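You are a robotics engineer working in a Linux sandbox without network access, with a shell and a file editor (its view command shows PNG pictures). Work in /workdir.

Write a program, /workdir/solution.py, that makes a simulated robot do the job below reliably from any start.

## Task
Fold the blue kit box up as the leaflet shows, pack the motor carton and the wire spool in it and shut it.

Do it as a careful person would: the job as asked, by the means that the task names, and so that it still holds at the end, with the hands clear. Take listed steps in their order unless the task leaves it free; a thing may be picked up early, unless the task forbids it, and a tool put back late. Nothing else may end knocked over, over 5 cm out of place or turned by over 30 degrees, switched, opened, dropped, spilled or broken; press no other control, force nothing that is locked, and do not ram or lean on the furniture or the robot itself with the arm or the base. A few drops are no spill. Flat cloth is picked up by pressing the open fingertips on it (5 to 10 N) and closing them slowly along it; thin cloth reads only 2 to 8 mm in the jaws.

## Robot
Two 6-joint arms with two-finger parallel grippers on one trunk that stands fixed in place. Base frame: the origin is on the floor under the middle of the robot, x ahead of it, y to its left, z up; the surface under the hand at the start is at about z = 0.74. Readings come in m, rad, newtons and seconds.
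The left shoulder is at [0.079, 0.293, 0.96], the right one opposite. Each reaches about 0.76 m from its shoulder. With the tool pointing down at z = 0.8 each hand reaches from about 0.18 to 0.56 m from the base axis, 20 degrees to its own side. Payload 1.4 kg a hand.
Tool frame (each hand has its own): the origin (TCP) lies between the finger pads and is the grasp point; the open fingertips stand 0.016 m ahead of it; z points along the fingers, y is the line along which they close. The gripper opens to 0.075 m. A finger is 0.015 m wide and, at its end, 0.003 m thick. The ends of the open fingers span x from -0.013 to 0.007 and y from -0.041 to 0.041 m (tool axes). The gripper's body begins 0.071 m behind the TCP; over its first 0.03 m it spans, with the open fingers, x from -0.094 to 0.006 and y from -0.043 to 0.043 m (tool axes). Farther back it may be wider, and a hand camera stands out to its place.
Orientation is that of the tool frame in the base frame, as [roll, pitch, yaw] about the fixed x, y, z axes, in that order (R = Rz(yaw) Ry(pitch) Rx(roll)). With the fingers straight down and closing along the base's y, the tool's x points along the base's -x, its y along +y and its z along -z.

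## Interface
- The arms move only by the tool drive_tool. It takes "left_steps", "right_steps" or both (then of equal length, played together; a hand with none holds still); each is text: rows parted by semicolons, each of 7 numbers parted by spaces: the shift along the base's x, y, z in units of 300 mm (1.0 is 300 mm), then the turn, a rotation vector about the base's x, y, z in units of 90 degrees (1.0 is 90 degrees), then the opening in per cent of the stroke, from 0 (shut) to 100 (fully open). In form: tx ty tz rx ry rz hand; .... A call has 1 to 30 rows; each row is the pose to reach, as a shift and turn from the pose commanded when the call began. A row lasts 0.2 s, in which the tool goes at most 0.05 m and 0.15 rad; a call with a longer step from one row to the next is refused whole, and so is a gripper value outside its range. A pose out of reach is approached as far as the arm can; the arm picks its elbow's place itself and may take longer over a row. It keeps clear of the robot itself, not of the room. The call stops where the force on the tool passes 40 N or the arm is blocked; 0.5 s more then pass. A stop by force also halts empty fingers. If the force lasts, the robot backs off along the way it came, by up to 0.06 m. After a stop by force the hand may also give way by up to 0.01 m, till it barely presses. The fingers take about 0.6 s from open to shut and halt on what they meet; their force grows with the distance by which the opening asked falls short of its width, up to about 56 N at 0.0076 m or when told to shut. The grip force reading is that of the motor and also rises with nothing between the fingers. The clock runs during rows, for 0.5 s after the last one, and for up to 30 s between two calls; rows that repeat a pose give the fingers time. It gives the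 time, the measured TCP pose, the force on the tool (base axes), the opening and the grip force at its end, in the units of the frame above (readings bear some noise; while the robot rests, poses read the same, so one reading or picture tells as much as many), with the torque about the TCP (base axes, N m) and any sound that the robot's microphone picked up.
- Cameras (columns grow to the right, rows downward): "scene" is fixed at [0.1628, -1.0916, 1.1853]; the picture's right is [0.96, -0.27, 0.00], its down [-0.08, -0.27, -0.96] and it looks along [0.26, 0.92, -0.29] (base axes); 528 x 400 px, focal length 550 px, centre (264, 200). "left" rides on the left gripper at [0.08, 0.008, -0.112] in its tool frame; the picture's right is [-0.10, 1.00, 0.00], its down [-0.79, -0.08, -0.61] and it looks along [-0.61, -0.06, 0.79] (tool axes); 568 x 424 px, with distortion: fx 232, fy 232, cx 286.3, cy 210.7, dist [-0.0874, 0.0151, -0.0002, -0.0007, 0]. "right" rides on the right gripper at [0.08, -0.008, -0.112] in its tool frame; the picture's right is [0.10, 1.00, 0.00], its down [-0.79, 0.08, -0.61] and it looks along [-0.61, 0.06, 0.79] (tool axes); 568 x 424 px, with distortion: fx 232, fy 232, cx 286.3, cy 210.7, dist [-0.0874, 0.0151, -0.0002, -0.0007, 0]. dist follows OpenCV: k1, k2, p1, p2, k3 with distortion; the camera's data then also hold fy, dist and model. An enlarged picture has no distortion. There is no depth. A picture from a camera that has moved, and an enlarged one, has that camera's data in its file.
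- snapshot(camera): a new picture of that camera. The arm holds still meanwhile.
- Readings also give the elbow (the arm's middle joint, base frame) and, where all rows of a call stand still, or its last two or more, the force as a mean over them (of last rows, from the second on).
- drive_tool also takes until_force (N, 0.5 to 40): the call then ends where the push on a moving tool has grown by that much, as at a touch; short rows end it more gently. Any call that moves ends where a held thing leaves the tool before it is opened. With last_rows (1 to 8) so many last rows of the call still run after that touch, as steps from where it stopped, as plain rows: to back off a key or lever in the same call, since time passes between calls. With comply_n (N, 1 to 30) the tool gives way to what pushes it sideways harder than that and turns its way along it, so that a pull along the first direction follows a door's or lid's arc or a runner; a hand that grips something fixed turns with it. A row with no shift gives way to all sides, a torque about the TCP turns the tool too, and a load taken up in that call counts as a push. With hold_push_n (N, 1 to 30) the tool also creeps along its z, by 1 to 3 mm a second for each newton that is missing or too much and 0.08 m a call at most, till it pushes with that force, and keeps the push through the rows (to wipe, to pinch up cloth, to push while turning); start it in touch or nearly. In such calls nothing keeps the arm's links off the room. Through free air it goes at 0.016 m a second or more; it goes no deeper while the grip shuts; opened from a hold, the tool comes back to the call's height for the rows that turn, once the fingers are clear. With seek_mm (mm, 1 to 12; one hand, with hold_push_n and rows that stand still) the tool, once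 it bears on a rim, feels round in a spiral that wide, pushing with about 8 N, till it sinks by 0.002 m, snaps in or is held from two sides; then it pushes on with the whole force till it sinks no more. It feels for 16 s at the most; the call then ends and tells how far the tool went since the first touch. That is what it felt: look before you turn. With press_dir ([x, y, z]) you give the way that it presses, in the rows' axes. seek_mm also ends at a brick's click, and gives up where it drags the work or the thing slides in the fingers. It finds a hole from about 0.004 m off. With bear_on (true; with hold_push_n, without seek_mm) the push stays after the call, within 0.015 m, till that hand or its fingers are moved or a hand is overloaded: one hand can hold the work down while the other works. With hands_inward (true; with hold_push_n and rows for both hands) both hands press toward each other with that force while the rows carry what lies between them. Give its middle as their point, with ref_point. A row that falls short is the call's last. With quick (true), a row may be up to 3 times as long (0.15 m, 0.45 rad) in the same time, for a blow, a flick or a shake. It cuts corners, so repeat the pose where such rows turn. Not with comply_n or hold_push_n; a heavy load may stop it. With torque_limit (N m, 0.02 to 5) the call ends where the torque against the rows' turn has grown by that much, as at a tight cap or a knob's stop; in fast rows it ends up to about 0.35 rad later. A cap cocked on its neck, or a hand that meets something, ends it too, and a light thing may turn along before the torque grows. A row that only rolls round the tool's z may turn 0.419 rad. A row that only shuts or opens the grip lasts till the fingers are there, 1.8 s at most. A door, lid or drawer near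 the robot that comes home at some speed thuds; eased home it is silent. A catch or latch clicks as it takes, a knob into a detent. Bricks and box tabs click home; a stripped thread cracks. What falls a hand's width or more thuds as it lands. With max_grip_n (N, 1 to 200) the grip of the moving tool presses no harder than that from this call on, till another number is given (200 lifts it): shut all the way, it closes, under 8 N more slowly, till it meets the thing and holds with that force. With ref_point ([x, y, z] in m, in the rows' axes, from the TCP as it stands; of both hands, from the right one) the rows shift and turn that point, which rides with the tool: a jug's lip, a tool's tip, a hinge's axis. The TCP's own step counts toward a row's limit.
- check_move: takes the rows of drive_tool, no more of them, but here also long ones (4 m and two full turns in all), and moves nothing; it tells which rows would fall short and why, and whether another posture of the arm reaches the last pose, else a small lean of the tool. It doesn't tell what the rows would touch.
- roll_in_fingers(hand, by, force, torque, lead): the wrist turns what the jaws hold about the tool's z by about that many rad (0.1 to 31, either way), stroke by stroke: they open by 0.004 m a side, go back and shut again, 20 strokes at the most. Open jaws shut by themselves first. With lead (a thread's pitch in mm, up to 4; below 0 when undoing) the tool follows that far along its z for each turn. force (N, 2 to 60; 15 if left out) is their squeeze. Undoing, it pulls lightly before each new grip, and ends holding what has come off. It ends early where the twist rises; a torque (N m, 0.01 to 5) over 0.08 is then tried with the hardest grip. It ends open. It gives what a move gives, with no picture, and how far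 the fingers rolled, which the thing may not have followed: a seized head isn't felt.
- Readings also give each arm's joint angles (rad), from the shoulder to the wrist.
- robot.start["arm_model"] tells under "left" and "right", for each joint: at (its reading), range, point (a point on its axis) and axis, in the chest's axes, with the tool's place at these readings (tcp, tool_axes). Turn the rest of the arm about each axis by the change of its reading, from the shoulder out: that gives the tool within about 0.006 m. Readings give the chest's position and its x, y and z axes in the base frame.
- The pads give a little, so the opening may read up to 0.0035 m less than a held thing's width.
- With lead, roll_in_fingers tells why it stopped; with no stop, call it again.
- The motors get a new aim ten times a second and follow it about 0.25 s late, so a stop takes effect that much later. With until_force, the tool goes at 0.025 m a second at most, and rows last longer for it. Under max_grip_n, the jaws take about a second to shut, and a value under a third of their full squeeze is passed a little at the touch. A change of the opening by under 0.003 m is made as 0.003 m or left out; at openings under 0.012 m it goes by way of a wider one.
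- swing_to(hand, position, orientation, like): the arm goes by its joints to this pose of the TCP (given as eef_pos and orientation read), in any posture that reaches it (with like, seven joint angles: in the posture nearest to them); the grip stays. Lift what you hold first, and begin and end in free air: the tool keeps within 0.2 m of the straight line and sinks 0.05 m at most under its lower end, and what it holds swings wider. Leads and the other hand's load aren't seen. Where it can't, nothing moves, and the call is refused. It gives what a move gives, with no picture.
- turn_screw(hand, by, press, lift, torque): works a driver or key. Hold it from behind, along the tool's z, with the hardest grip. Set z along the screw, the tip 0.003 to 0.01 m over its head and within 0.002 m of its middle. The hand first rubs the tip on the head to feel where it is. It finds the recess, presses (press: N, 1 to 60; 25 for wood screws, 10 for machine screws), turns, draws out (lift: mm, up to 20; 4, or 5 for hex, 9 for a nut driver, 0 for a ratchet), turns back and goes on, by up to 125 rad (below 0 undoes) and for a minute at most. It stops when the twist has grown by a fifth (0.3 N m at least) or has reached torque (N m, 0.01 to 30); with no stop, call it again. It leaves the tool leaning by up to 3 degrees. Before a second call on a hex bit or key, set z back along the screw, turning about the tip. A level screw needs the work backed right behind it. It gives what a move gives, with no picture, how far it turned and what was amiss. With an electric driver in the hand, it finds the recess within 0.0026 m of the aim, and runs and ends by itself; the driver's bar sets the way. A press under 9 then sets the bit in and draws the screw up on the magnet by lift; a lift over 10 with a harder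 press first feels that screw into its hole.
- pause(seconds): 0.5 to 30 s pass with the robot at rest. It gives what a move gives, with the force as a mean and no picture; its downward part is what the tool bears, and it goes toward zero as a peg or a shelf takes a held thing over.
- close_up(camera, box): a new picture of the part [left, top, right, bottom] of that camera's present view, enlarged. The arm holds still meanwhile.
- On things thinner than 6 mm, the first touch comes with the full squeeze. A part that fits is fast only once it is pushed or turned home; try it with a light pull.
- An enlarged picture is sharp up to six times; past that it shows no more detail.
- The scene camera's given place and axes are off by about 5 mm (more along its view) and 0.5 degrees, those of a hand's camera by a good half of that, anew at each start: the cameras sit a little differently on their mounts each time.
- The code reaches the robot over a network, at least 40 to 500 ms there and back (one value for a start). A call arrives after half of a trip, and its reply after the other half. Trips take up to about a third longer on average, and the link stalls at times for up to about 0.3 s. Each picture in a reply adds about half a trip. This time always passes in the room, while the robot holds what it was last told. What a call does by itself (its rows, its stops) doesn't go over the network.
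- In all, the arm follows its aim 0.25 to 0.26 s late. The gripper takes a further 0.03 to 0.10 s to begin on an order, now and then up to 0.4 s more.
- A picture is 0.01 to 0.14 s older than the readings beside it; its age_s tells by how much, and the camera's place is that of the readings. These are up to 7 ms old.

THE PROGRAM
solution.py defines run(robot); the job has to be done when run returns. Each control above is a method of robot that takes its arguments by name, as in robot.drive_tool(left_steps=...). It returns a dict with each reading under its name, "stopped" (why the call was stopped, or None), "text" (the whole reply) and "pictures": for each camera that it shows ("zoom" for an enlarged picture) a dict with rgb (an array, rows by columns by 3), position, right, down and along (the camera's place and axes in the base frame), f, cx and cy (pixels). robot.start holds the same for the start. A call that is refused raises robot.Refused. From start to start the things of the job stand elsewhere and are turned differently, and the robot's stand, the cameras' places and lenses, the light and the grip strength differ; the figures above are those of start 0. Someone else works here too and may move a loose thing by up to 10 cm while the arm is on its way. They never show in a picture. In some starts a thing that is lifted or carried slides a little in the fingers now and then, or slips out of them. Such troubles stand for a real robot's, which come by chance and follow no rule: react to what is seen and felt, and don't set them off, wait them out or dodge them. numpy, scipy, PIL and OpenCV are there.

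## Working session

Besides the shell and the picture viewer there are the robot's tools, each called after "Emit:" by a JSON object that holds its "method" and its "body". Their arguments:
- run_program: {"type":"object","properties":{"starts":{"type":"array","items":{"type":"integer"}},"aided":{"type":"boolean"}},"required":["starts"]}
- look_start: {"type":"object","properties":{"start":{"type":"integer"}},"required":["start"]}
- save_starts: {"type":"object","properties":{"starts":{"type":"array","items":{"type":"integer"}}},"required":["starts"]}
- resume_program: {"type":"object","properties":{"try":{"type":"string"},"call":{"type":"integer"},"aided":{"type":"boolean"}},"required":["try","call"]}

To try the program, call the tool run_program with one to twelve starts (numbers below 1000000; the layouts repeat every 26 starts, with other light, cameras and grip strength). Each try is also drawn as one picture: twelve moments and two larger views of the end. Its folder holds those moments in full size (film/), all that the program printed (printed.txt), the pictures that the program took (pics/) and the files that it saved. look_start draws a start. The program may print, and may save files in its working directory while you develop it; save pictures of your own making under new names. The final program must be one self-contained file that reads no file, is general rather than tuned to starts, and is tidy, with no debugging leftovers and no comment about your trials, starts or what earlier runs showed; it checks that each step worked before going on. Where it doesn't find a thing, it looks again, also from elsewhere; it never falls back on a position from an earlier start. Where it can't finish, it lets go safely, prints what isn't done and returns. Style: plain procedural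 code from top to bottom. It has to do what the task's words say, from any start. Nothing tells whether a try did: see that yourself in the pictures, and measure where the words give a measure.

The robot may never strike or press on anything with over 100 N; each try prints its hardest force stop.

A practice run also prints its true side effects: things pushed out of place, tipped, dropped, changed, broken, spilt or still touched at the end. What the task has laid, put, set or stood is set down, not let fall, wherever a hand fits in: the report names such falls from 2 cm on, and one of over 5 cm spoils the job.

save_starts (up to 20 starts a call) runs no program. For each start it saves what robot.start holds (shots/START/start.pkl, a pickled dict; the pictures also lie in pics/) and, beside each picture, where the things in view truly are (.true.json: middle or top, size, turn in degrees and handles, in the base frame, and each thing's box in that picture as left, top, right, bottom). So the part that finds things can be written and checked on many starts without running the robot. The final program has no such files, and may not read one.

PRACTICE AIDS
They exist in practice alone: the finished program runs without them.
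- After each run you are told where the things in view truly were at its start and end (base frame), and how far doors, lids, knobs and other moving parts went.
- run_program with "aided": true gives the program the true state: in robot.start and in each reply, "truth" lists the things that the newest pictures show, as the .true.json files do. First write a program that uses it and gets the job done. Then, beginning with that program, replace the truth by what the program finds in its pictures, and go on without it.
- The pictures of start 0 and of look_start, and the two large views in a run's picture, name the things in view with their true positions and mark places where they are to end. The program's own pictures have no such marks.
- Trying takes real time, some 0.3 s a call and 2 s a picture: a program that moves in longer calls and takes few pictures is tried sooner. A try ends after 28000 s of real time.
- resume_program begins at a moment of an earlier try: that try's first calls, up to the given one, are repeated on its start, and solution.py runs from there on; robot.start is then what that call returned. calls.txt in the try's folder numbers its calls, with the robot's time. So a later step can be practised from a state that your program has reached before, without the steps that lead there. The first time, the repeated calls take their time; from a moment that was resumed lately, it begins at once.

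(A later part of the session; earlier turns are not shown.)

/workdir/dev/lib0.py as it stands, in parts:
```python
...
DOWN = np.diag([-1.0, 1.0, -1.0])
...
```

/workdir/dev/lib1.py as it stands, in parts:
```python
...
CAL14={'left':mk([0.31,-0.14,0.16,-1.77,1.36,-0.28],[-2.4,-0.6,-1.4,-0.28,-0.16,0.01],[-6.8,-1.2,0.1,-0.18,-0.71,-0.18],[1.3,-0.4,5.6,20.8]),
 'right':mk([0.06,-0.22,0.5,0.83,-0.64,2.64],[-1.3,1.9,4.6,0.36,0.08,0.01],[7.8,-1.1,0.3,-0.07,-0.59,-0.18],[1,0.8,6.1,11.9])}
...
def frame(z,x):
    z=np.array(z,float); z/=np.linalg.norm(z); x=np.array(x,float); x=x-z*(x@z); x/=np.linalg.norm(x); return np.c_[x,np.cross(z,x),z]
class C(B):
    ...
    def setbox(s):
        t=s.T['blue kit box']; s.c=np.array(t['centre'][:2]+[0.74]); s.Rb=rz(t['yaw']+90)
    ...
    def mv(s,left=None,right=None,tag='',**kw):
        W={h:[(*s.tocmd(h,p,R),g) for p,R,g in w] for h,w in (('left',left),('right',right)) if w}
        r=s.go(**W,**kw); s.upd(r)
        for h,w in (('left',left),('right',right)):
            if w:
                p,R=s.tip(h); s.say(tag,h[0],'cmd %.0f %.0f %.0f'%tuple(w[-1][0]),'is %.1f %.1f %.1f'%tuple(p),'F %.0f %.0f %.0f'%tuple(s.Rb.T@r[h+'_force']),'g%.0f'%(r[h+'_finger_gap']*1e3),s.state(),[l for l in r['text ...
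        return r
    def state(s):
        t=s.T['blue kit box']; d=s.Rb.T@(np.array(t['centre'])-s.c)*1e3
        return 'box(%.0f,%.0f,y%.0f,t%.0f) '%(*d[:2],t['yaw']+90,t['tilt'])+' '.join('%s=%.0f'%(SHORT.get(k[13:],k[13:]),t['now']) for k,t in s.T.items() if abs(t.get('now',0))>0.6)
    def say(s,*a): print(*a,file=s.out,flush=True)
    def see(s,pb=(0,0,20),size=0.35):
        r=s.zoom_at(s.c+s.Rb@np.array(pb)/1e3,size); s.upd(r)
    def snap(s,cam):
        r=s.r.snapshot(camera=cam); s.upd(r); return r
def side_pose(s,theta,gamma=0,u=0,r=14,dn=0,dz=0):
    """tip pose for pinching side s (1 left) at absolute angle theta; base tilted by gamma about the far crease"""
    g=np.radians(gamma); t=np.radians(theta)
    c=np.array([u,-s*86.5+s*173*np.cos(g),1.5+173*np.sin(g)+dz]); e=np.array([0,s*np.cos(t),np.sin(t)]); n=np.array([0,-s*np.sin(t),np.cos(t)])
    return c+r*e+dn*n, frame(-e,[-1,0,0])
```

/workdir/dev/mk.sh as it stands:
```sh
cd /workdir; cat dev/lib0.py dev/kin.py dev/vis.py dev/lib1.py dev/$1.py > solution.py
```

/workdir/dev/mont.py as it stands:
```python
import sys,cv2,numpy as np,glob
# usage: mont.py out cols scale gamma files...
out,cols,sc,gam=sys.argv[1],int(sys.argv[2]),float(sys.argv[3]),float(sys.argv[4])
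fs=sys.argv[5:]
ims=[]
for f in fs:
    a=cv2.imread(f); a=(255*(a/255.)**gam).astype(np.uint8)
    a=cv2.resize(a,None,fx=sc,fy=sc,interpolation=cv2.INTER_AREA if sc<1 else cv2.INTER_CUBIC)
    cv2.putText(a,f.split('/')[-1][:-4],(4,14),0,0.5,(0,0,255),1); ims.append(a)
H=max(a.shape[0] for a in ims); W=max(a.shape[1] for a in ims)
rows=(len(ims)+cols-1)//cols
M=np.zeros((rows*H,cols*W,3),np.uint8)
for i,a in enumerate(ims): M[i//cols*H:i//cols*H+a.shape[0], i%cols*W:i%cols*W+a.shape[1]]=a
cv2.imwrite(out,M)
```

```bash
cd /workdir; D=$(ls -d runs/* | tail -1); cat $D/log.txt; python3 dev/mont.py /tmp/m.png 4 0.7 1 $D/pics/*zoom.png
```

```text
 l cmd -10 103 80 is -8.5 103.7 80.6 F -0 -0 0 g0 box(0,0,y-9,t0)  
 r cmd 0 -180 80 is -1.2 -181.1 81.5 F -3 -1 -0 g75 box(0,0,y-9,t0)  
 l cmd -10 103 5 is -8.5 103.5 5.8 F -1 0 1 g0 box(0,0,y-9,t0)  
 l cmd -10 103 -28 is -8.0 103.4 2.4 F -5 6 16 g0 box(0,-1,y-9,t0)  
 r cmd 20 -117 47 is 20.0 -119.2 47.7 F -3 -1 0 g75 box(0,-1,y-9,t0)  
 r cmd 20 -107 1 is 20.5 -108.4 6.7 F 0 -2 4 g75 box(0,-1,y-9,t0)  
 r cmd 20 -74 3 is 18.5 -90.4 4.6 F -1 -3 4 g75 box(0,-1,y-9,t0)  
 r cmd 20 -1 167 is 24.0 -2.6 167.1 F 1 1 1 g75 box(1,-2,y-9,t3) sideL=3 wingL=1 sideR=1 
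box(1,-2,y-9,t3) sideL=3 wingL=1 sideR=1
 r cmd 20 -122 62 is 19.2 -123.1 61.2 F 4 2 -1 g75 box(1,-2,y-9,t3) sideL=3 wingL=1 sideR=1 
box(1,-2,y-9,t3) sideL=3 wingL=1 sideR=1
 r cmd 0 -80 41 is 8.9 -103.4 34.5 F 0 -18 9 g75 box(3,0,y-8,t0) wingL=1 
box(3,0,y-8,t0) wingL=1
 r cmd 0 -70 100 is 8.3 -97.1 75.0 F 2 -12 -2 g75 box(3,2,y-8,t11) sideL=11 front=1 back=3 wingL=1 
 r cmd 0 -80 86 is 3.2 -81.1 86.9 F 0 1 1 g0 box(3,0,y-8,t2) sideL=2 front=1 wingL=1 sideR=1 
box(3,0,y-8,t2) sideL=2 front=1 wingL=1 sideR=1
 l cmd -10 200 120 is -9.7 200.4 119.3 F 6 0 -1 g0 box(3,1,y-8,t0) sideL=6 front=1 wingL=1 sideR=1 
 r cmd 0 -95 11 is 0.0 -95.2 12.5 F -2 -2 2 g0 box(3,1,y-8,t0) sideL=6 front=1 wingL=1 sideR=1 
box(3,1,y-8,t0) sideL=6 front=1 wingL=1 sideR=1
 r cmd 0 -91 13 is -0.9 -92.8 11.4 F -3 -1 0 g0 box(3,1,y-8,t0) sideL=6 front=1 wingL=1 sideR=1 
box(3,1,y-8,t0) sideL=6 front=1 wingL=1 sideR=1
 r cmd 0 -96 9 is 1.2 -96.1 11.0 F -1 -0 1 g0 box(3,1,y-8,t0) sideL=6 front=1 wingL=1 sideR=1 
 r cmd 0 -96 11 is 1.9 -92.6 17.8 F -1 0 2 g34 box(2,1,y-8,t0) sideL=6 front=1 wingL=1 
==> after 70 box(2,1,y-8,t0) sideL=6 front=1 wingL=1
 r cmd 0 -96 9 is -0.1 -94.4 12.2 F 0 0 0 g0 box(2,1,y-8,t0) sideL=6 front=1 wingL=1 
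 r cmd 0 -86 14 is 0.5 -87.7 15.7 F 1 0 -0 g0 box(2,1,y-8,t0) sideL=6 front=1 wingL=1 
box(2,1,y-8,t0) sideL=6 front=1 wingL=1
 r cmd 0 -92 12 is -1.3 -93.6 10.0 F 0 0 2 g0 box(2,1,y-8,t0) sideL=6 front=1 wingL=1 
 r cmd 0 -92 14 is 0.1 -91.3 13.8 F 1 0 2 g34 box(2,0,y-8,t0) sideL=6 front=1 wingL=1 
==> after 90 box(2,0,y-8,t0) sideL=6 front=1 wingL=1
 r cmd 0 -92 12 is 0.1 -92.2 13.2 F -1 -0 0 g0 box(2,0,y-8,t0) sideL=6 front=1 wingL=1 
 r cmd 0 -83 13 is 0.7 -82.6 13.5 F -2 -2 0 g0 box(2,0,y-8,t0) sideL=6 front=1 wingL=1 
box(2,0,y-8,t0) sideL=6 front=1 wingL=1
 r cmd 0 -89 13 is 0.1 -89.5 11.5 F 1 1 -1 g0 box(2,0,y-8,t0) sideL=6 front=1 wingL=1 
 r cmd 0 -89 15 is 0.3 -89.4 13.5 F 1 1 0 g34 box(2,0,y-8,t0) sideL=6 front=1 wingL=1 
==> after 105 box(2,0,y-8,t0) sideL=6 front=1 wingL=1
 r cmd 0 -89 13 is 0.7 -89.5 13.1 F 1 -0 0 g0 box(2,0,y-8,t0) sideL=6 front=1 wingL=1 
 r cmd 0 -80 12 is -0.5 -80.3 11.7 F -2 -4 1 g0 box(2,0,y-8,t0) sideL=6 front=1 wingL=1 
box(2,0,y-8,t0) sideL=6 front=1 wingL=1
 r cmd 0 -85 13 is 0.9 -85.8 12.1 F 3 2 -1 g0 box(2,0,y-8,t0) sideL=6 front=1 wingL=1 
 r cmd 0 -85 15 is 0.0 -86.4 12.4 F -1 0 -1 g34 box(2,0,y-8,t0) sideL=6 front=1 wingL=1 
==> after 120 box(2,0,y-8,t0) sideL=6 front=1 wingL=1
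 r cmd 0 -85 13 is 0.7 -86.5 12.5 F 1 0 0 g0 box(2,0,y-8,t0) sideL=6 front=1 wingL=1 
```

View /tmp/m.png

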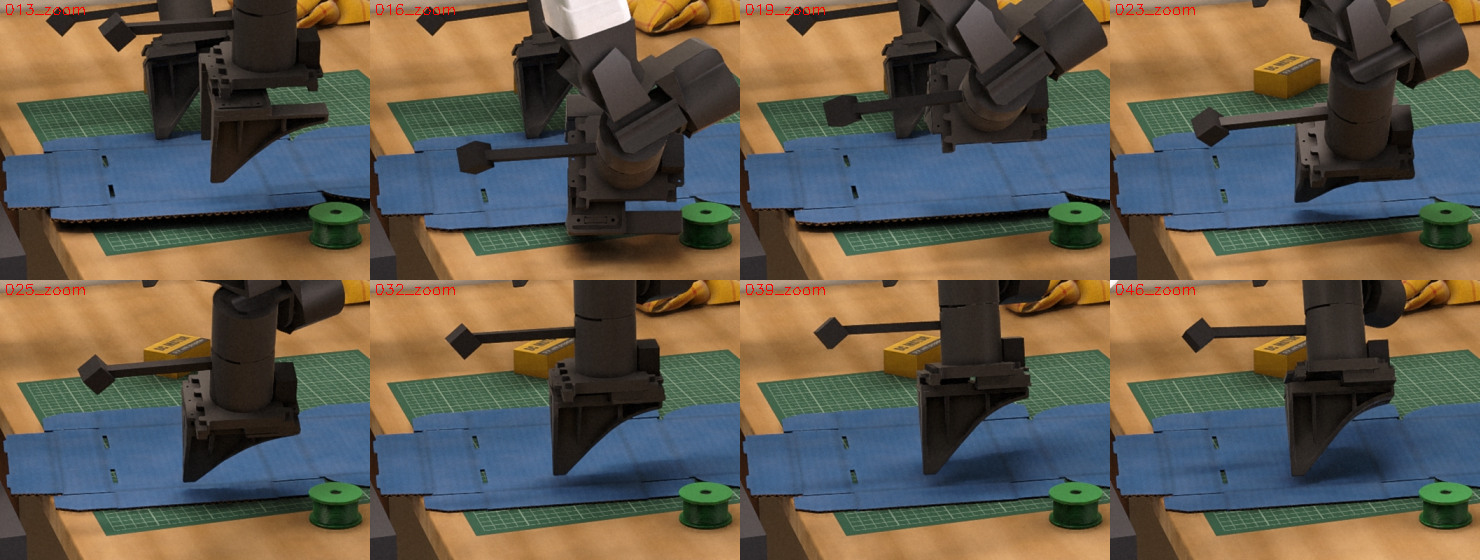

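```bash
cd /workdir; cat > dev/e15.py <<'E'
def lever(b,amax=45):
    RL=frame([0.1,-0.45,-1],[-1,0,0])
    b.mv(left=[([-10,106,80],RL,0)],right=[([0,-180,80],DOWN,100)])
    b.snap('scene')
    for z in (5,-28): b.mv(left=[([-10,106,z],RL,0)],step=0.01)
    t=np.radians(10); pre=20
    def W(u,v,z,tt=t):
        RR=frame([0,np.sin(tt),-np.cos(tt)],[-1,0,0])
        return (np.array([u,v,z])+RR[:,1]*38.7,RR,100)
    def M(*a,**k): b.mv(right=[W(*a)],**k)
    M(0,-155,40); M(0,-145,-6,step=0.008); M(0,-130+pre,-4,step=0.004)
    ws=[W(0,86.5-216.5*np.cos(a)+pre*np.cos(a/2),4+216.5*np.sin(a)-pre*np.sin(a/2)) for a in np.radians(np.arange(15,amax+1,15))]
    b.mv(right=ws+ws[-1:]+ws[::-1][1:]+[W(0,-150,45)],step=0.145,quick=True)
    b.see((0,-50,45),0.35); b.say(b.state())
def run(robot):
    b=C(robot,CAL14)
    lever(b)
    R=frame([0,np.cos(0.55),-np.sin(0.55)],[-1,0,0])
    def U(v,z): return (np.array([-30,v,z])+R[:,1]*38.7,R,100)
    b.mv(right=[U(-160,60),U(-150,20)]); b.mv(right=[U(-145,-2)],step=0.01); b.mv(right=[U(-100,0)],step=0.01)
    b.see((0,-50,45),0.35); b.say(b.state())
    b.mv(right=[(*side_pose(-1,30,g,u=-30,dn=dn),100) for g,dn in ((10,37),(20,37))])
    b.mv(right=[(*side_pose(-1,27,27,u=-30),0)],hold=3)
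    b.see((0,-50,45),0.35); b.say(b.state())
    RL=frame([0.1,-0.45,-1],[-1,0,0])
    b.mv(left=[([-10,115,30],RL,0),([-10,200,120],RL,0)])
    b.mv(right=[(*side_pose(-1,40,12,u=-30),0),(*side_pose(-1,55,0,u=-30,dz=-2),0)])
    b.see((0,-50,45),0.35); b.say(b.state())
    for th in (70,90,105,120,135):
        b.mv(right=[(*side_pose(-1,a,0,u=-30,dz=-2),0) for a in np.linspace(th-25,th,4)[1:]])
        b.see((0,-50,45),0.35); b.say(b.state())
        b.mv(right=[(*side_pose(-1,th-27,0,u=-30,dz=-2),0)])
        b.mv(right=[(*side_pose(-1,th-27,0,u=-30,dz=0),45)],hold=2)
        b.snap('scene'); b.say('==> after',th,b.state())
        b.mv(right=[(*side_pose(-1,th-27,0,u=-30,dz=-2),0)],hold=2)
E
sh dev/mk.sh e15
```

```text
(no output)
```

Emit:
{"method": "run_program", "body": {"starts": [14], "aided": true}}

```text
start 14: the program ran to its end; ended at 67 s after 49 calls; force stops 0; side effects: kit box right side is still touched; picture: runs/020_start14/film.png
truly, at the start (base frame, m): blue kit box middle [0.386, -0.01, 0.741], turned -99.0 degrees; motor carton middle [0.458, 0.267, 0.754], turned 42.0 degrees; blue kit box inside top [0.388, -0.01, 0.743], turned -99.0 degrees; wire spool middle [0.478, -0.206, 0.753], turned -111.0 degrees; blue kit box left front ear middle [0.304, 0.112, 0.741], turned to -0.0 degrees (shut 90.0, open 0.0); blue kit box left side middle [0.403, 0.097, 0.741], turned to 0.0 degrees (shut 90.0, open 0.0); blue kit box left back ear middle [0.499, 0.081, 0.741], turned to 0.0 degrees (shut 90.0, open 0.0); blue kit box front wall middle [0.289, 0.005, 0.741], turned to -0.0 degrees (shut 90.0, open 0.0); blue kit box wall top middle [0.264, 0.009, 0.741], turned to -0.0 degrees (shut 90.0, open 0.0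); blue kit box inner wall middle [0.24, 0.013, 0.741], turned to -0.0 degrees (shut 90.0, open 0.0); blue kit box back wall middle [0.483, -0.026, 0.741], turned to -0.0 degrees (shut 90.0, open 0.0); blue kit box left lid wing middle [0.593, 0.056, 0.741], turned to 0.0 degrees (shut 90.0, open 0.0); blue kit box right front ear middle [0.27, -0.101, 0.741], turned to -0.0 degrees (shut 90.0, open 0.0); blue kit box right side middle [0.369, -0.117, 0.741], turned to 0.0 degrees (shut 90.0, open 0.0); blue kit box lid middle [0.575, -0.04, 0.741], turned to 0.0 degrees (shut 90.0, open 0.0); blue kit box right back ear middle [0.465, -0.132, 0.741], turned to 0.0 degrees (shut 90.0, open 0.0)
truly, at the end (base frame, m): blue kit box middle [0.391, -0.01, 0.742], turned -99.0 degrees; motor carton middle [0.458, 0.267, 0.754], turned 42.0 degrees; blue kit box inside top [0.392, -0.01, 0.743], turned -99.0 degrees; wire spool middle [0.478, -0.206, 0.753], turned -111.0 degrees; blue kit box right side middle [0.378, -0.091, 0.763], turned to 101.8 degrees (shut 90.0, open 0.0); blue kit box right front ear middle [0.279, -0.076, 0.762], turned to -0.3 degrees (shut 90.0, open 0.0); blue kit box front wall middle [0.294, 0.005, 0.742], turned to 0.5 degrees (shut 90.0, open 0.0); blue kit box wall top middle [0.269, 0.008, 0.742], turned to -0.0 degrees (shut 90.0, open 0.0); blue kit box right back ear middle [0.475, -0.106, 0.764], turned to -0.1 degrees (shut 90.0, open 0.0); blue kit box inner wall middle [0.245, 0.012, 0.742], turned to -0.0 degrees (shut 90.0, open 0.0); blue kit box left side middle [0.407, 0.096, 0.746], turned to 11.9 degrees (shut 90.0, open 0.0); blue kit box back wall middle [0.488, -0.025, 0.742], turned to -0.5 degrees (shut 90.0, open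 0.0); blue kit box left front ear middle [0.307, 0.111, 0.746], turned to 0.2 degrees (shut 90.0, open 0.0); blue kit box left back ear middle [0.503, 0.082, 0.747], turned to 0.1 degrees (shut 90.0, open 0.0); blue kit box right lid wing middle [0.568, -0.136, 0.742], turned to 0.1 degrees (shut 90.0, open 0.0); blue kit box lid middle [0.58, -0.039, 0.742], turned to -0.1 degrees (shut 90.0, open 0.0)
truly, parts that move: blue kit box left front ear turns from 90 (shut) to 0 (open) degrees: -0 at the start, -0 to 0.2 on the way, 0.2 at the end; blue kit box left side turns from 90 (shut) to 0 (open) degrees: 0 at the start, -0.1 to 25.3 on the way, 11.9 at the end; blue kit box left back ear turns from 90 (shut) to 0 (open) degrees: 0 at the start, 0 to 0.1 on the way, 0.1 at the end; blue kit box front wall turns from 90 (shut) to 0 (open) degrees: -0 at the start, -0 to 1.3 on the way, 0.5 at the end; blue kit box wall top turns from 90 (shut) to 0 (open) degrees: -0 at the start, -0 to -0 on the way, -0 at the end; blue kit box inner wall turns from 90 (shut) to 0 (open) degrees: -0 at the start, -0 to -0 on the way, -0 at the end; blue kit box back wall turns from 90 (shut) to 0 (open) degrees: -0 at the start, -0.8 to 6.8 on the way, -0.5 at the end; blue kit box left lid wing turns from 90 (shut) to 0 (open) degrees: 0 at the start, 0 to 2.7 on the way, 2.7 at the end
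REACH right [-30.     -76.6005   9.3995] 0.07783648490199833 [0.7894 1.4791 0.4723 1.5359 2.0038 1.0483]
```

```bash
cd /workdir; D=$(ls -d runs/* | tail -1); cut -c1-130 $D/log.txt | sed 's/front=1//;s/wingL=[12]//' | grep -v "^ . cmd.*g0 box(.*t0)" ; python3 dev/mont.py /tmp/m.png 4 0.7 1 $D/pics/*zoom.png
```

```text
 r cmd 0 -180 80 is -3.0 -180.3 81.4 F -2 -1 -0 g75 box(0,0,y-9,t0)  
 r cmd 0 -117 47 is 0.7 -118.8 48.4 F 3 2 -1 g75 box(0,-1,y-9,t0)  
 r cmd 0 -107 1 is 1.4 -108.1 6.9 F 0 -1 7 g75 box(0,-1,y-9,t0)  
 r cmd 0 -72 3 is -1.5 -90.4 4.3 F -2 -4 4 g75 box(0,-1,y-9,t0)  
 r cmd 0 -112 52 is 3.2 -111.2 50.1 F 2 2 -1 g75 box(1,-2,y-9,t2) sideL=2  sideR=1 
box(1,-2,y-9,t2) sideL=2  sideR=1
 r cmd -30 -130 53 is -28.1 -129.1 53.8 F -2 0 2 g75 box(1,-3,y-9,t2) sideL=2  sideR=1 
 r cmd -30 -125 31 is -29.6 -125.1 34.9 F 1 -2 -1 g75 box(1,-3,y-9,t2) sideL=2  sideR=1 
 r cmd -30 -80 33 is -29.0 -82.8 35.1 F -2 -0 4 g75 box(1,-3,y-9,t5) sideL=5 back=1  sideR=1 
box(1,-3,y-9,t5) sideL=5 back=1  sideR=1
 r cmd -30 -70 100 is -29.8 -71.5 95.4 F 3 0 -4 g75 box(2,3,y-9,t20) sideL=20  back=6  sideR=1 
 r cmd -30 -80 86 is -28.7 -81.2 82.5 F 1 1 -0 g2 box(1,6,y-9,t26) sideL=25  back=7 wingL=3 sideR=2 
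box(1,6,y-9,t26) sideL=25  back=7 wingL=3 sideR=2
 l cmd -10 200 120 is -12.4 197.2 115.9 F -2 -0 -1 g0 box(1,7,y-9,t23) sideL=13  back=2 wingL=3 sideR=4 lid=1 
 r cmd -30 -95 11 is -28.0 -90.9 17.0 F -0 -1 1 g2 box(3,1,y-9,t2) sideL=12  wingL=3 sideR=50 
box(3,1,y-9,t2) sideL=12  wingL=3 sideR=50
 r cmd -30 -91 13 is -27.5 -87.0 16.4 F -2 -2 1 g2 box(4,3,y-9,t2) sideL=12  wingL=3 sideR=66 
box(4,3,y-9,t2) sideL=12  wingL=3 sideR=66
 r cmd -30 -97 9 is -28.1 -96.2 11.5 F -0 1 1 g2 box(2,-2,y-9,t1) sideL=12  wingL=3 sideR=42 
 r cmd -30 -97 11 is -28.3 -92.9 15.4 F 1 1 1 g34 box(2,-2,y-9,t0) sideL=12  wingL=3 sideR=32 
==> after 70 box(2,-2,y-9,t0) sideL=12  wingL=3 sideR=32
 r cmd -30 -97 9 is -28.8 -94.1 13.0 F -1 -1 1 g2 box(2,2,y-9,t1) sideL=12  wingL=3 sideR=42 
 r cmd -30 -86 14 is -27.8 -82.8 16.9 F 1 0 0 g2 box(3,5,y-9,t0) sideL=12  wingL=3 sideR=88 
box(3,5,y-9,t0) sideL=12  wingL=3 sideR=88
 r cmd -30 -93 12 is -26.9 -89.0 14.8 F 3 2 -1 g2 box(3,5,y-9,t0) sideL=12  wingL=3 sideR=62 
 r cmd -30 -93 14 is -29.3 -90.5 13.4 F 0 0 0 g34 box(3,5,y-9,t0) sideL=12  wingL=3 sideR=44 
==> after 90 box(3,5,y-9,t0) sideL=12  wingL=3 sideR=44
 r cmd -30 -93 12 is -29.3 -86.3 16.1 F -0 1 0 g2 box(4,9,y-9,t0) sideL=12 wingL=3 sideR=61 
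 r cmd -30 -83 13 is -30.6 -77.5 18.0 F -4 -4 3 g2 box(4,6,y-9,t0) sideL=12 wingL=3 sideR=103 
box(4,6,y-9,t0) sideL=12 wingL=3 sideR=103
 r cmd -30 -89 13 is -28.5 -84.6 18.1 F 1 2 4 g2 box(4,6,y-9,t0) sideL=12 wingL=3 sideR=77 
 r cmd -30 -89 15 is -30.7 -88.5 16.5 F -1 0 -1 g34 box(4,6,y-9,t0) sideL=12 wingL=3 sideR=52 
==> after 105 box(4,6,y-9,t0) sideL=12 wingL=3 sideR=52
 r cmd -30 -89 13 is -25.9 -80.2 19.8 F 0 1 3 g2 box(9,12,y-9,t1) sideL=12  back=-1 wingL=3 sideR=75 
 r cmd -30 -80 12 is -29.5 -73.0 18.6 F -0 -2 3 g2 box(6,5,y-9,t0) sideL=12  wingL=3 sideR=117 
box(6,5,y-9,t0) sideL=12  wingL=3 sideR=117
 r cmd -30 -86 13 is -28.5 -81.0 20.4 F -2 -1 3 g2 box(6,5,y-9,t0) sideL=12  wingL=3 sideR=92 
 r cmd -30 -86 15 is -29.3 -84.7 17.9 F -0 1 1 g34 box(7,8,y-9,t0) sideL=12  wingL=3 sideR=60 
==> after 120 box(7,8,y-9,t0) sideL=12  wingL=3 sideR=60
 r cmd -30 -86 13 is -26.6 -79.0 20.0 F 1 1 2 g2 box(9,7,y-9,t0) sideL=12  wingL=3 sideR=91 
 r cmd -30 -77 9 is -30.2 -76.0 16.7 F 1 -1 4 g2 box(6,-1,y-9,t0) sideL=12 wingL=3 sideR=127 ['right hand out of reach, approached
box(6,-1,y-9,t0) sideL=12 wingL=3 sideR=128
 r cmd -30 -82 13 is -32.2 -85.7 19.8 F 1 2 4 g2 box(3,-4,y-9,t0) sideL=12 wingL=3 sideR=103 
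 r cmd -30 -82 15 is -32.9 -86.9 17.9 F 2 1 -1 g34 box(4,3,y-10,t0) sideL=12 wingL=3 sideR=72 
==> after 135 box(4,3,y-10,t0) sideL=12 wingL=3 sideR=72
 r cmd -30 -82 13 is -30.1 -83.7 18.0 F 1 1 2 g2 box(5,1,y-9,t0) sideL=12 wingL=3 sideR=102 
```

View /tmp/m.png

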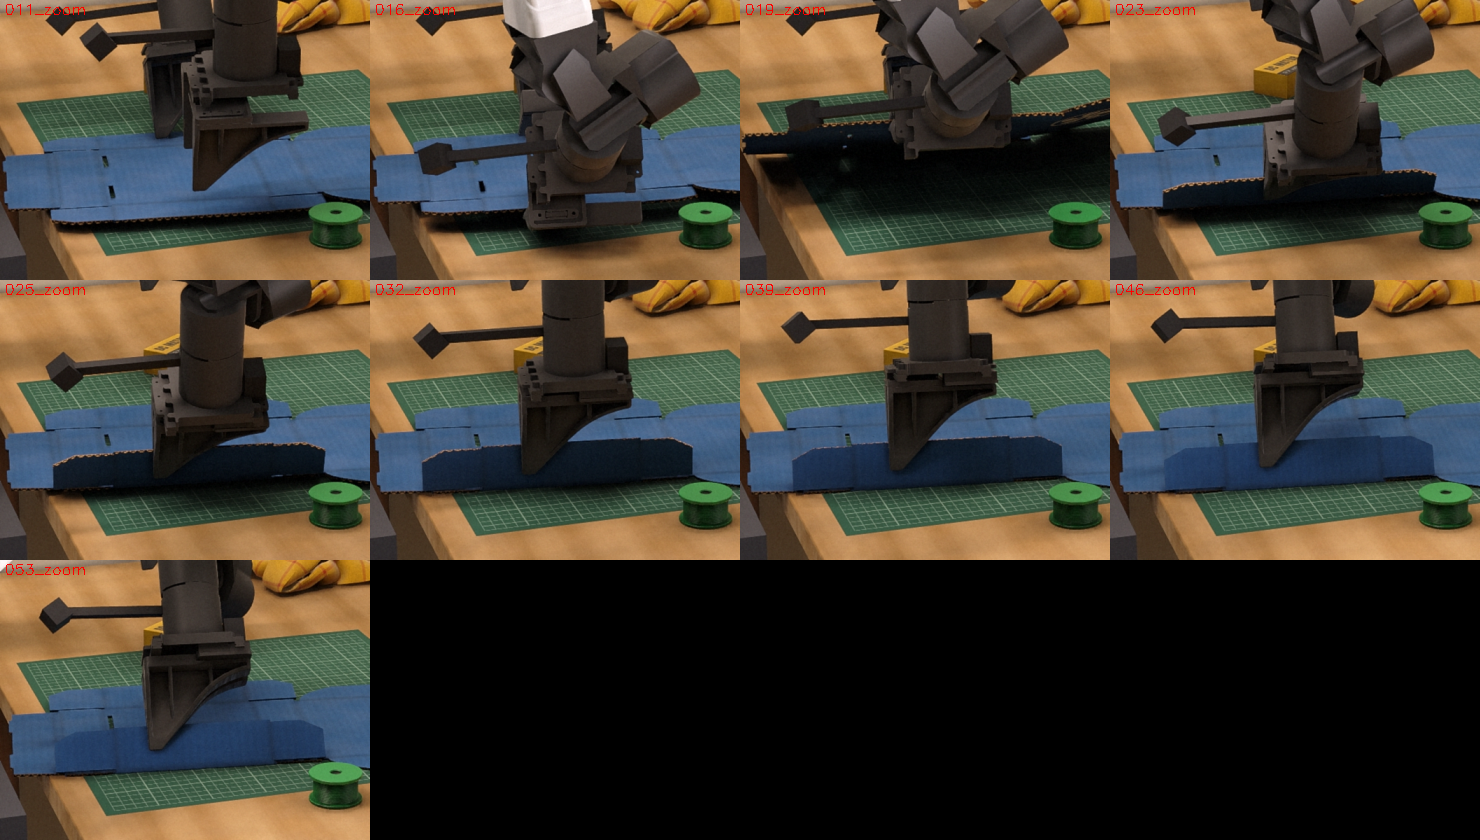

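```bash
cd /workdir; sed -n 18,30p runs/020_start14/calls.txt; cat > dev/e16.py <<'E'
def run(robot):
    print(list(robot.start))
    st=pickle.load(open('/workdir/shots/14/start.pkl','rb'))
    for k in st:
        if k not in robot.start: robot.start[k]=st[k]
    robot.start['pictures']=st['pictures']
    robot.start['truth']=robot.snapshot(camera='scene')['truth']
    b=C(robot,CAL14)
    for h in b.cmd: b.cmd[h][2]=0
    def to(a0,a1): b.mv(right=[(*side_pose(-1,a,0,u=-30,r=19,dz=-2),0) for a in np.linspace(a0,a1,4)[1:]])
    def look(tag): b.snap('scene'); b.say('==>',tag,b.last['time'],b.T['blue kit box right side']['now'],b.T['blue kit box left side']['now'])
    cur=55
    for th,T,back in ((90,0.5,55),(90,4,55),(90,15,60),(90,30,65),(90,90,70),(118,30,75)):
        to(cur,th); look('at')
        for k in range(int(np.ceil(T/30))): robot.pause(seconds=min(T,30))
        to(th,back); cur=back
        b.mv(right=[(*side_pose(-1,back,0,u=-30,r=19),45)],hold=2); look('free after %g s'%T)
        b.last=robot.pause(seconds=10); look('10 s later')
        b.mv(right=[(*side_pose(-1,back,0,u=-30,r=19,dz=-2),0)],hold=2)
E
sh dev/mk.sh e16
```

```text
18 29.6 s drive_tool
19 29.8 s close_up
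20 31.8 s drive_tool
21 32.1 s close_up
22 33.8 s drive_tool
23 35.1 s drive_tool
24 35.3 s snapshot
25 36.8 s drive_tool
26 39.4 s drive_tool
27 39.6 s close_up
28 41.3 s drive_tool
29 42.7 s drive_tool
30 42.9 s snapshot
```

Emit:
{"method": "resume_program", "body": {"try": "020_start14", "call": 22, "aided": true}}

```text
start 14: the program ran to its end; ended at 322 s after 57 calls; force stops 0; side effects: kit box right side is still touched; picture: runs/021_start14/film.png
truly, at the start (base frame, m): blue kit box middle [0.386, -0.01, 0.741], turned -99.0 degrees; motor carton middle [0.458, 0.267, 0.754], turned 42.0 degrees; blue kit box inside top [0.388, -0.01, 0.743], turned -99.0 degrees; wire spool middle [0.478, -0.206, 0.753], turned -111.0 degrees; blue kit box left front ear middle [0.304, 0.112, 0.741], turned to -0.0 degrees (shut 90.0, open 0.0); blue kit box left side middle [0.403, 0.097, 0.741], turned to 0.0 degrees (shut 90.0, open 0.0); blue kit box left back ear middle [0.499, 0.081, 0.741], turned to 0.0 degrees (shut 90.0, open 0.0); blue kit box front wall middle [0.289, 0.005, 0.741], turned to -0.0 degrees (shut 90.0, open 0.0); blue kit box wall top middle [0.264, 0.009, 0.741], turned to -0.0 degrees (shut 90.0, open 0.0); blue kit box inner wall middle [0.24, 0.013, 0.741], turned to -0.0 degrees (shut 90.0, open 0.0); blue kit box back wall middle [0.483, -0.026, 0.741], turned to -0.0 degrees (shut 90.0, open 0.0); blue kit box left lid wing middle [0.593, 0.056, 0.741], turned to 0.0 degrees (shut 90.0, open 0.0); blue kit box right front ear middle [0.27, -0.101, 0.741], turned to -0.0 degrees (shut 90.0, open 0.0); blue kit box right side middle [0.369, -0.117, 0.741], turned to 0.0 degrees (shut 90.0, open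 0.0); blue kit box lid middle [0.575, -0.04, 0.741], turned to 0.0 degrees (shut 90.0, open 0.0); blue kit box right back ear middle [0.465, -0.132, 0.741], turned to 0.0 degrees (shut 90.0, open 0.0)
truly, at the end (base frame, m): blue kit box middle [0.395, -0.01, 0.741], turned -100.0 degrees; motor carton middle [0.458, 0.267, 0.754], turned 42.0 degrees; blue kit box inside top [0.397, -0.01, 0.743], turned -100.0 degrees; wire spool middle [0.478, -0.206, 0.753], turned -111.0 degrees; blue kit box right side middle [0.38, -0.101, 0.762], turned to 74.0 degrees (shut 90.0, open 0.0); blue kit box right front ear middle [0.281, -0.085, 0.762], turned to -0.2 degrees (shut 90.0, open 0.0); blue kit box front wall middle [0.298, 0.006, 0.742], turned to 0.7 degrees (shut 90.0, open 0.0); blue kit box wall top middle [0.273, 0.01, 0.742], turned to -0.0 degrees (shut 90.0, open 0.0); blue kit box right back ear middle [0.476, -0.118, 0.762], turned to -0.1 degrees (shut 90.0, open 0.0); blue kit box inner wall middle [0.249, 0.014, 0.742], turned to -0.0 degrees (shut 90.0, open 0.0); blue kit box left side middle [0.413, 0.096, 0.746], turned to 11.9 degrees (shut 90.0, open 0.0); blue kit box back wall middle [0.492, -0.026, 0.741], turned to 0.0 degrees (shut 90.0, open 0.0); blue kit box left front ear middle [0.314, 0.113, 0.746], turned to 0.1 degrees (shut 90.0, open 0.0); blue kit box left back ear middle [0.509, 0.08, 0.746], turned to 0.1 degrees (shut 90.0, open 0.0); blue kit box right lid wing middle [0.57, -0.139, 0.742], turned to 0.0 degrees (shut 90.0, open 0.0); blue kit box lid middle [0.584, -0.042, 0.741], turned to 0.0 degrees (shut 90.0, open 0.0)
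truly, parts that move: blue kit box left front ear turns from 90 (shut) to 0 (open) degrees: -0 at the start, -0 to 0.2 on the way, 0.1 at the end; blue kit box left side turns from 90 (shut) to 0 (open) degrees: 0 at the start, -0.1 to 25.3 on the way, 11.9 at the end; blue kit box left back ear turns from 90 (shut) to 0 (open) degrees: 0 at the start, 0 to 0.1 on the way, 0.1 at the end; blue kit box front wall turns from 90 (shut) to 0 (open) degrees: -0 at the start, -0 to 1.3 on the way, 0.7 at the end; blue kit box wall top turns from 90 (shut) to 0 (open) degrees: -0 at the start, -0 to -0 on the way, -0 at the end; blue kit box inner wall turns from 90 (shut) to 0 (open) degrees: -0 at the start, -0 to -0 on the way, -0 at the end; blue kit box back wall turns from 90 (shut) to 0 (open) degrees: -0 at the start, -0.9 to 6.8 on the way, 0 at the end; blue kit box left lid wing turns from 90 (shut) to 0 (open) degrees: 0 at the start, 0 to 2.7 on the way, 2.7 at the end
['stopped', 'text', 'time', 'left_eef_pos', 'left_orientation', 'left_force', 'left_wrist_torque', 'left_finger_gap', 'left_grasp_force', 'left_joint angles', 'left_elbow', 'right_eef_pos', 'right_orientation', 'right_force', 'right_wrist_torque', 'right_finger_gap', 'right_grasp_force', 'right_joint angles', 'right_elbow', "right joints allow a turn about the tool's z of", 'chest position', 'chest axes', 'truth', 'pictures', 'arm_model']
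```

```bash
cd /workdir; D=$(ls -d runs/* | tail -1); echo $D; grep "==>" $D/log.txt; head -3 $D/log.txt
```

```text
runs/021_start14
==> at 36.5 86.9 12.3
==> free after 0.5 s 41.6 45.9 12.2
==> 10 s later 52.6 45.9 12.2
==> at 56.3 88.6 12.2
==> free after 4 s 64.8 50.6 12.2
==> 10 s later 75.8 50.6 12.2
==> at 79.5 89.1 12.1
==> free after 15 s 99.0 51.7 12.1
==> 10 s later 110.1 51.7 12.1
==> at 113.9 89.1 12.1
==> free after 30 s 148.3 51.7 12.1
==> 10 s later 159.4 51.7 12.1
==> at 163.1 88.8 12.1
==> free after 90 s 258.4 51.7 12.0
==> 10 s later 269.5 51.7 12.0
==> at 273.8 115.9 11.9
==> free after 30 s 308.9 68.6 11.9
==> 10 s later 320.0 68.6 11.9
 r cmd -30 -86 18 is -29.3 -84.9 18.6 F 0 0 1 g2 box(2,2,y-9,t2) sideR=87 front=1 sideL=12 
==> at 36.5 86.9 12.3
 r cmd -30 -97 15 is -29.9 -98.1 14.7 F 1 1 1 g2 box(1,-5,y-9,t1) sideR=54 front=1 sideL=12 
```

```bash
cd /workdir; cat >> dev/lib1.py <<'E'
def resume(robot):
    st=pickle.load(open('/workdir/shots/14/start.pkl','rb'))
    for k in st:
        if k not in robot.start: robot.start[k]=st[k]
    robot.start['pictures']=st['pictures']
    robot.start['truth']=robot.snapshot(camera='scene')['truth']
    b=C(robot,CAL14)
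    for h in b.cmd:
        if b.cmd[h][2]<20: b.cmd[h][2]=0
        b.cmd[h][2]=min(100,b.cmd[h][2])
    return b
E
cat > dev/e17.py <<'E'
def run(robot):
    b=resume(robot)
    def to(h,a0,a1,u,r=19): b.mv(**{h:[(*side_pose(-1,a,0,u=u,r=r,dz=-2),0) for a in np.linspace(a0,a1,6)[1:]]})
    def look(tag): b.see((0,-50,45),0.35); b.say('==>',tag,b.last['time'],b.state())
    to('right',55,122,-30); robot.pause(seconds=4); to('right',122,80,-30)
    b.mv(right=[(*side_pose(-1,80,0,u=-30,r=19),45)],hold=2)
    b.mv(right=[(*side_pose(-1,80,0,u=-30,r=70),45),([0,-260,150],DOWN,0)]); look('free'); b.setbox()
    b.mv(left=[([0,0,130],DOWN,50),(*side_pose(-1,80,0,r=70),50),(*side_pose(-1,80,0,r=19),50)])
    b.mv(left=[(*side_pose(-1,80,0,r=19),0)],hold=2); look('pinched')
    to('left',80,152,0); robot.pause(seconds=5); look('over'); b.say(b.last['left_wrist_torque'])
    to('left',152,90,0); b.mv(left=[(*side_pose(-1,90,0,r=19),45)],hold=2); look('free'); b.say(b.last['left_wrist_torque'])
    b.mv(left=[(*side_pose(-1,90,0,r=70),45),([0,50,100],DOWN,0)]); b.setbox()
    RL=frame([0.1,-0.3,-1],[-1,0,0])
    for z in (5,-35): b.mv(left=[([0,55,z],RL,0)],step=0.01)
    RR=frame([0,0.35,-1],[-1,0,0])
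    b.mv(right=[([0,-130,80],RR,0),([0,-100,33],RR,0)])
    for v,z in ((-75,33),(-55,30),(-45,20),(-45,5),(-45,-10),(-45,-25),(-50,-40)):
        b.mv(right=[([0,v,z],RR,0)],step=0.01); look('push')
    b.mv(right=[([0,-70,70],RR,0)],step=0.01); look('free')
E
sh dev/mk.sh e17
```

```text
(no output)
```

Emit:
{"method": "resume_program", "body": {"try": "020_start14", "call": 22, "aided": true}}

```text
start 14: the program ran to its end; ended at 91 s after 36 calls; force stops 0; side effects: kit box is still touched; picture: runs/022_start14/film.png
truly, at the start (base frame, m): blue kit box middle [0.386, -0.01, 0.741], turned -99.0 degrees; motor carton middle [0.458, 0.267, 0.754], turned 42.0 degrees; blue kit box inside top [0.388, -0.01, 0.743], turned -99.0 degrees; wire spool middle [0.478, -0.206, 0.753], turned -111.0 degrees; blue kit box left front ear middle [0.304, 0.112, 0.741], turned to -0.0 degrees (shut 90.0, open 0.0); blue kit box left side middle [0.403, 0.097, 0.741], turned to 0.0 degrees (shut 90.0, open 0.0); blue kit box left back ear middle [0.499, 0.081, 0.741], turned to 0.0 degrees (shut 90.0, open 0.0); blue kit box front wall middle [0.289, 0.005, 0.741], turned to -0.0 degrees (shut 90.0, open 0.0); blue kit box wall top middle [0.264, 0.009, 0.741], turned to -0.0 degrees (shut 90.0, open 0.0); blue kit box inner wall middle [0.24, 0.013, 0.741], turned to -0.0 degrees (shut 90.0, open 0.0); blue kit box back wall middle [0.483, -0.026, 0.741], turned to -0.0 degrees (shut 90.0, open 0.0); blue kit box left lid wing middle [0.593, 0.056, 0.741], turned to 0.0 degrees (shut 90.0, open 0.0); blue kit box right front ear middle [0.27, -0.101, 0.741], turned to -0.0 degrees (shut 90.0, open 0.0); blue kit box right side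 middle [0.369, -0.117, 0.741], turned to 0.0 degrees (shut 90.0, open 0.0); blue kit box lid middle [0.575, -0.04, 0.741], turned to 0.0 degrees (shut 90.0, open 0.0); blue kit box right back ear middle [0.465, -0.132, 0.741], turned to 0.0 degrees (shut 90.0, open 0.0)
truly, at the end (base frame, m): blue kit box middle [0.384, -0.026, 0.741], turned -98.0 degrees; motor carton middle [0.458, 0.267, 0.754], turned 42.0 degrees; blue kit box inside top [0.386, -0.027, 0.743], turned -98.0 degrees; wire spool middle [0.478, -0.206, 0.753], turned -111.0 degrees; blue kit box left side middle [0.399, 0.08, 0.746], turned to 12.1 degrees (shut 90.0, open 0.0); blue kit box right side middle [0.373, -0.111, 0.763], turned to 92.2 degrees (shut 90.0, open 0.0); blue kit box right front ear middle [0.278, -0.116, 0.764], turned to -40.7 degrees (shut 90.0, open 0.0); blue kit box left back ear middle [0.495, 0.067, 0.746], turned to 0.1 degrees (shut 90.0, open 0.0); blue kit box left front ear middle [0.299, 0.093, 0.746], turned to 0.2 degrees (shut 90.0, open 0.0); blue kit box back wall middle [0.482, -0.04, 0.742], turned to 0.1 degrees (shut 90.0, open 0.0); blue kit box right back ear middle [0.462, -0.139, 0.763], turned to -40.8 degrees (shut 90.0, open 0.0); blue kit box front wall middle [0.287, -0.013, 0.742], turned to 0.3 degrees (shut 90.0, open 0.0); blue kit box wall top middle [0.262, -0.01, 0.742], turned to -0.0 degrees (shut 90.0, open 0.0); blue kit box inner wall middle [0.238, -0.007, 0.742], turned to -0.0 degrees (shut 90.0, open 0.0); blue kit box left lid wing middle [0.59, 0.045, 0.742], turned to 1.4 degrees (shut 90.0, open 0.0); blue kit box lid middle [0.574, -0.052, 0.742], turned to -0.1 degrees (shut 90.0, open 0.0)
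truly, parts that move: blue kit box left front ear turns from 90 (shut) to 0 (open) degrees: -0 at the start, -0 to 0.2 on the way, 0.2 at the end; blue kit box left side turns from 90 (shut) to 0 (open) degrees: 0 at the start, 0 to 12.3 on the way, 12.1 at the end; blue kit box left back ear turns from 90 (shut) to 0 (open) degrees: 0 at the start, 0 to 0.1 on the way, 0.1 at the end; blue kit box front wall turns from 90 (shut) to 0 (open) degrees: -0 at the start, -0 to 0.9 on the way, 0.3 at the end; blue kit box wall top turns from 90 (shut) to 0 (open) degrees: -0 at the start, -0 to -0 on the way, -0 at the end; blue kit box inner wall turns from 90 (shut) to 0 (open) degrees: -0 at the start, -0 to -0 on the way, -0 at the end; blue kit box back wall turns from 90 (shut) to 0 (open) degrees: -0 at the start, -0.1 to 0.6 on the way, 0.1 at the end; blue kit box left lid wing turns from 90 (shut) to 0 (open) degrees: 0 at the start, 0 to 1.4 on the way, 1.4 at the end
REACH left [  0.     -98.6554  70.4365] 0.042267533172157895 [0.8898 1.4162 0.168  1.5359 1.6699 0.7545]
REACH left [  0.     -89.7993  20.2113] 0.04051721074457802 [0.8787 1.4775 0.2232 1.5359 1.6701 0.7428]
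REACH left [  0.     -89.7993  20.2113] 0.04051721074457802 [0.8787 1.4775 0.2232 1.5359 1.6701 0.7428]
REACH left [  0.  -86.5  18.5] 0.009427330216089793 [0.8307 1.3686 0.4349 1.3558 1.5396 0.6874]
REACH left [  0.  -86.5  20.5] 0.00959556574304356 [0.8306 1.3648 0.4349 1.3583 1.5396 0.6874]
REACH left [  0.  -86.5  71.5] 0.01831968334611486 [0.83   1.3993 0.1701 1.5359 1.54   0.6873]
```

```bash
cd /workdir; D=$(ls -d runs/* | tail -1); cut -c1-150 $D/log.txt | sed 's/front=1//;s/wingL=[123]//;s/sideL=12//' ; python3 dev/mont.py /tmp/m.png 4 0.7 1 $D/pics/*zoom.png
```

```text
 r cmd -30 -76 16 is -30.1 -74.4 15.1 F -4 -5 2 g2 box(3,6,y-10,t1) sideR=119   
 r cmd -30 -90 18 is -31.1 -89.7 14.2 F 0 1 0 g2 box(-1,-2,y-9,t1) sideR=80   
 r cmd -30 -90 20 is -32.1 -90.1 15.0 F 1 0 -0 g34 box(-1,-2,y-9,t0) sideR=68   
 r cmd 0 -260 150 is -2.3 -260.1 145.5 F 2 -1 -2 g0 box(-1,-2,y-9,t0) sideR=68    
==> free 48.8 box(-1,-2,y-9,t0) sideR=68   
 l cmd 0 -90 20 is 2.4 -14.8 123.0 F 5 -4 -2 g38 box(0,0,y-9,t0) sideR=68    ['left hand out of reach, approached as far as the 
 l cmd 0 -90 20 is -1.8 -27.5 102.4 F -0 1 0 g22 box(0,0,y-9,t0) sideR=68    ['left hand out of reach, approached as far as the 
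==> pinched 53.2 box(0,0,y-9,t0) sideR=68   
 l cmd 0 -70 8 is 0.9 -71.0 8.4 F -3 1 2 g0 box(-0,1,y-9,t0) sideR=68    
==> over 57.6 box(-0,1,y-9,t0) sideR=68   
[0.03, -0.07, -0.02]
 l cmd 0 -86 18 is -7.4 -78.7 6.2 F 2 -2 -1 g0 box(-0,1,y-9,t0) sideR=68    ["left hand out of reach, approached as far as the a
 l cmd 0 -86 20 is -1.6 -83.3 19.3 F -0 2 -0 g34 box(-1,-12,y-8,t0) sideR=67   ["left hand out of reach, approached as far as the arm c
==> free 68.1 box(-1,-12,y-8,t0) sideR=67  
[-0.01, -0.02, -0.02]
 l cmd 0 50 100 is -4.8 -80.6 29.8 F 0 0 0 g34 box(-1,-12,y-8,t0) sideR=67   ["left hand out of reach, approached as far as the arm can
 l cmd 0 55 5 is -1.0 53.8 6.3 F -3 1 -0 g0 box(0,0,y-8,t0) sideR=67   
 l cmd 0 55 -35 is 1.1 51.3 2.5 F -6 5 15 g0 box(0,0,y-8,t0) sideR=67   
 r cmd 0 -100 33 is 2.2 -101.9 33.4 F 1 -2 2 g0 box(0,0,y-8,t0) sideR=70   
 r cmd 0 -75 33 is -2.5 -86.8 29.2 F -1 -4 1 g0 box(0,0,y-8,t0) sideR=92   
==> push 78.0 box(0,0,y-8,t0) sideR=92  
 r cmd 0 -55 30 is -2.8 -73.0 25.7 F -3 -6 3 g0 box(0,-1,y-8,t0) sideR=120   
==> push 79.7 box(0,-1,y-8,t0) sideR=120  
 r cmd 0 -45 20 is -2.9 -66.6 21.0 F -1 -9 5 g0 box(0,-1,y-8,t0) sideR=136 fearR=-3 bearR=-3   
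==> push 81.2 box(0,-1,y-8,t0) sideR=136 fearR=-3 bearR=-3  
 r cmd 0 -45 5 is -3.1 -65.0 18.1 F -2 -8 14 g0 box(0,-1,y-8,t0) sideR=141 fearR=-11 bearR=-11   
==> push 82.8 box(0,-1,y-8,t0) sideR=141 fearR=-14 bearR=-14  
 r cmd 0 -45 -10 is -2.9 -63.3 15.6 F 0 -8 18 g0 box(0,0,y-8,t0) sideR=146 fearR=-25 bearR=-25   
==> push 84.5 box(0,0,y-8,t0) sideR=147 fearR=-28 bearR=-28  
 r cmd 0 -45 -25 is -2.8 -60.8 10.9 F -2 -10 23 g0 box(0,0,y-8,t0) sideR=156 fearR=-58 bearR=-58   
==> push 86.0 box(0,0,y-8,t0) sideR=160 fearR=-74 bearR=-74  
 r cmd 0 -50 -40 is -2.6 -60.1 7.7 F -2 -14 32 g0 box(0,0,y-8,t0) sideR=161 fearR=-79 bearR=-79   
==> push 87.5 box(0,0,y-8,t0) sideR=161 fearR=-79 bearR=-79  
 r cmd 0 -70 70 is -4.0 -72.8 64.3 F -0 -0 -1 g0 box(0,0,y-8,t0) sideR=92 fearR=-41 bearR=-41   
==> free 91.0 box(0,0,y-8,t0) sideR=92 fearR=-41 bearR=-41  
```

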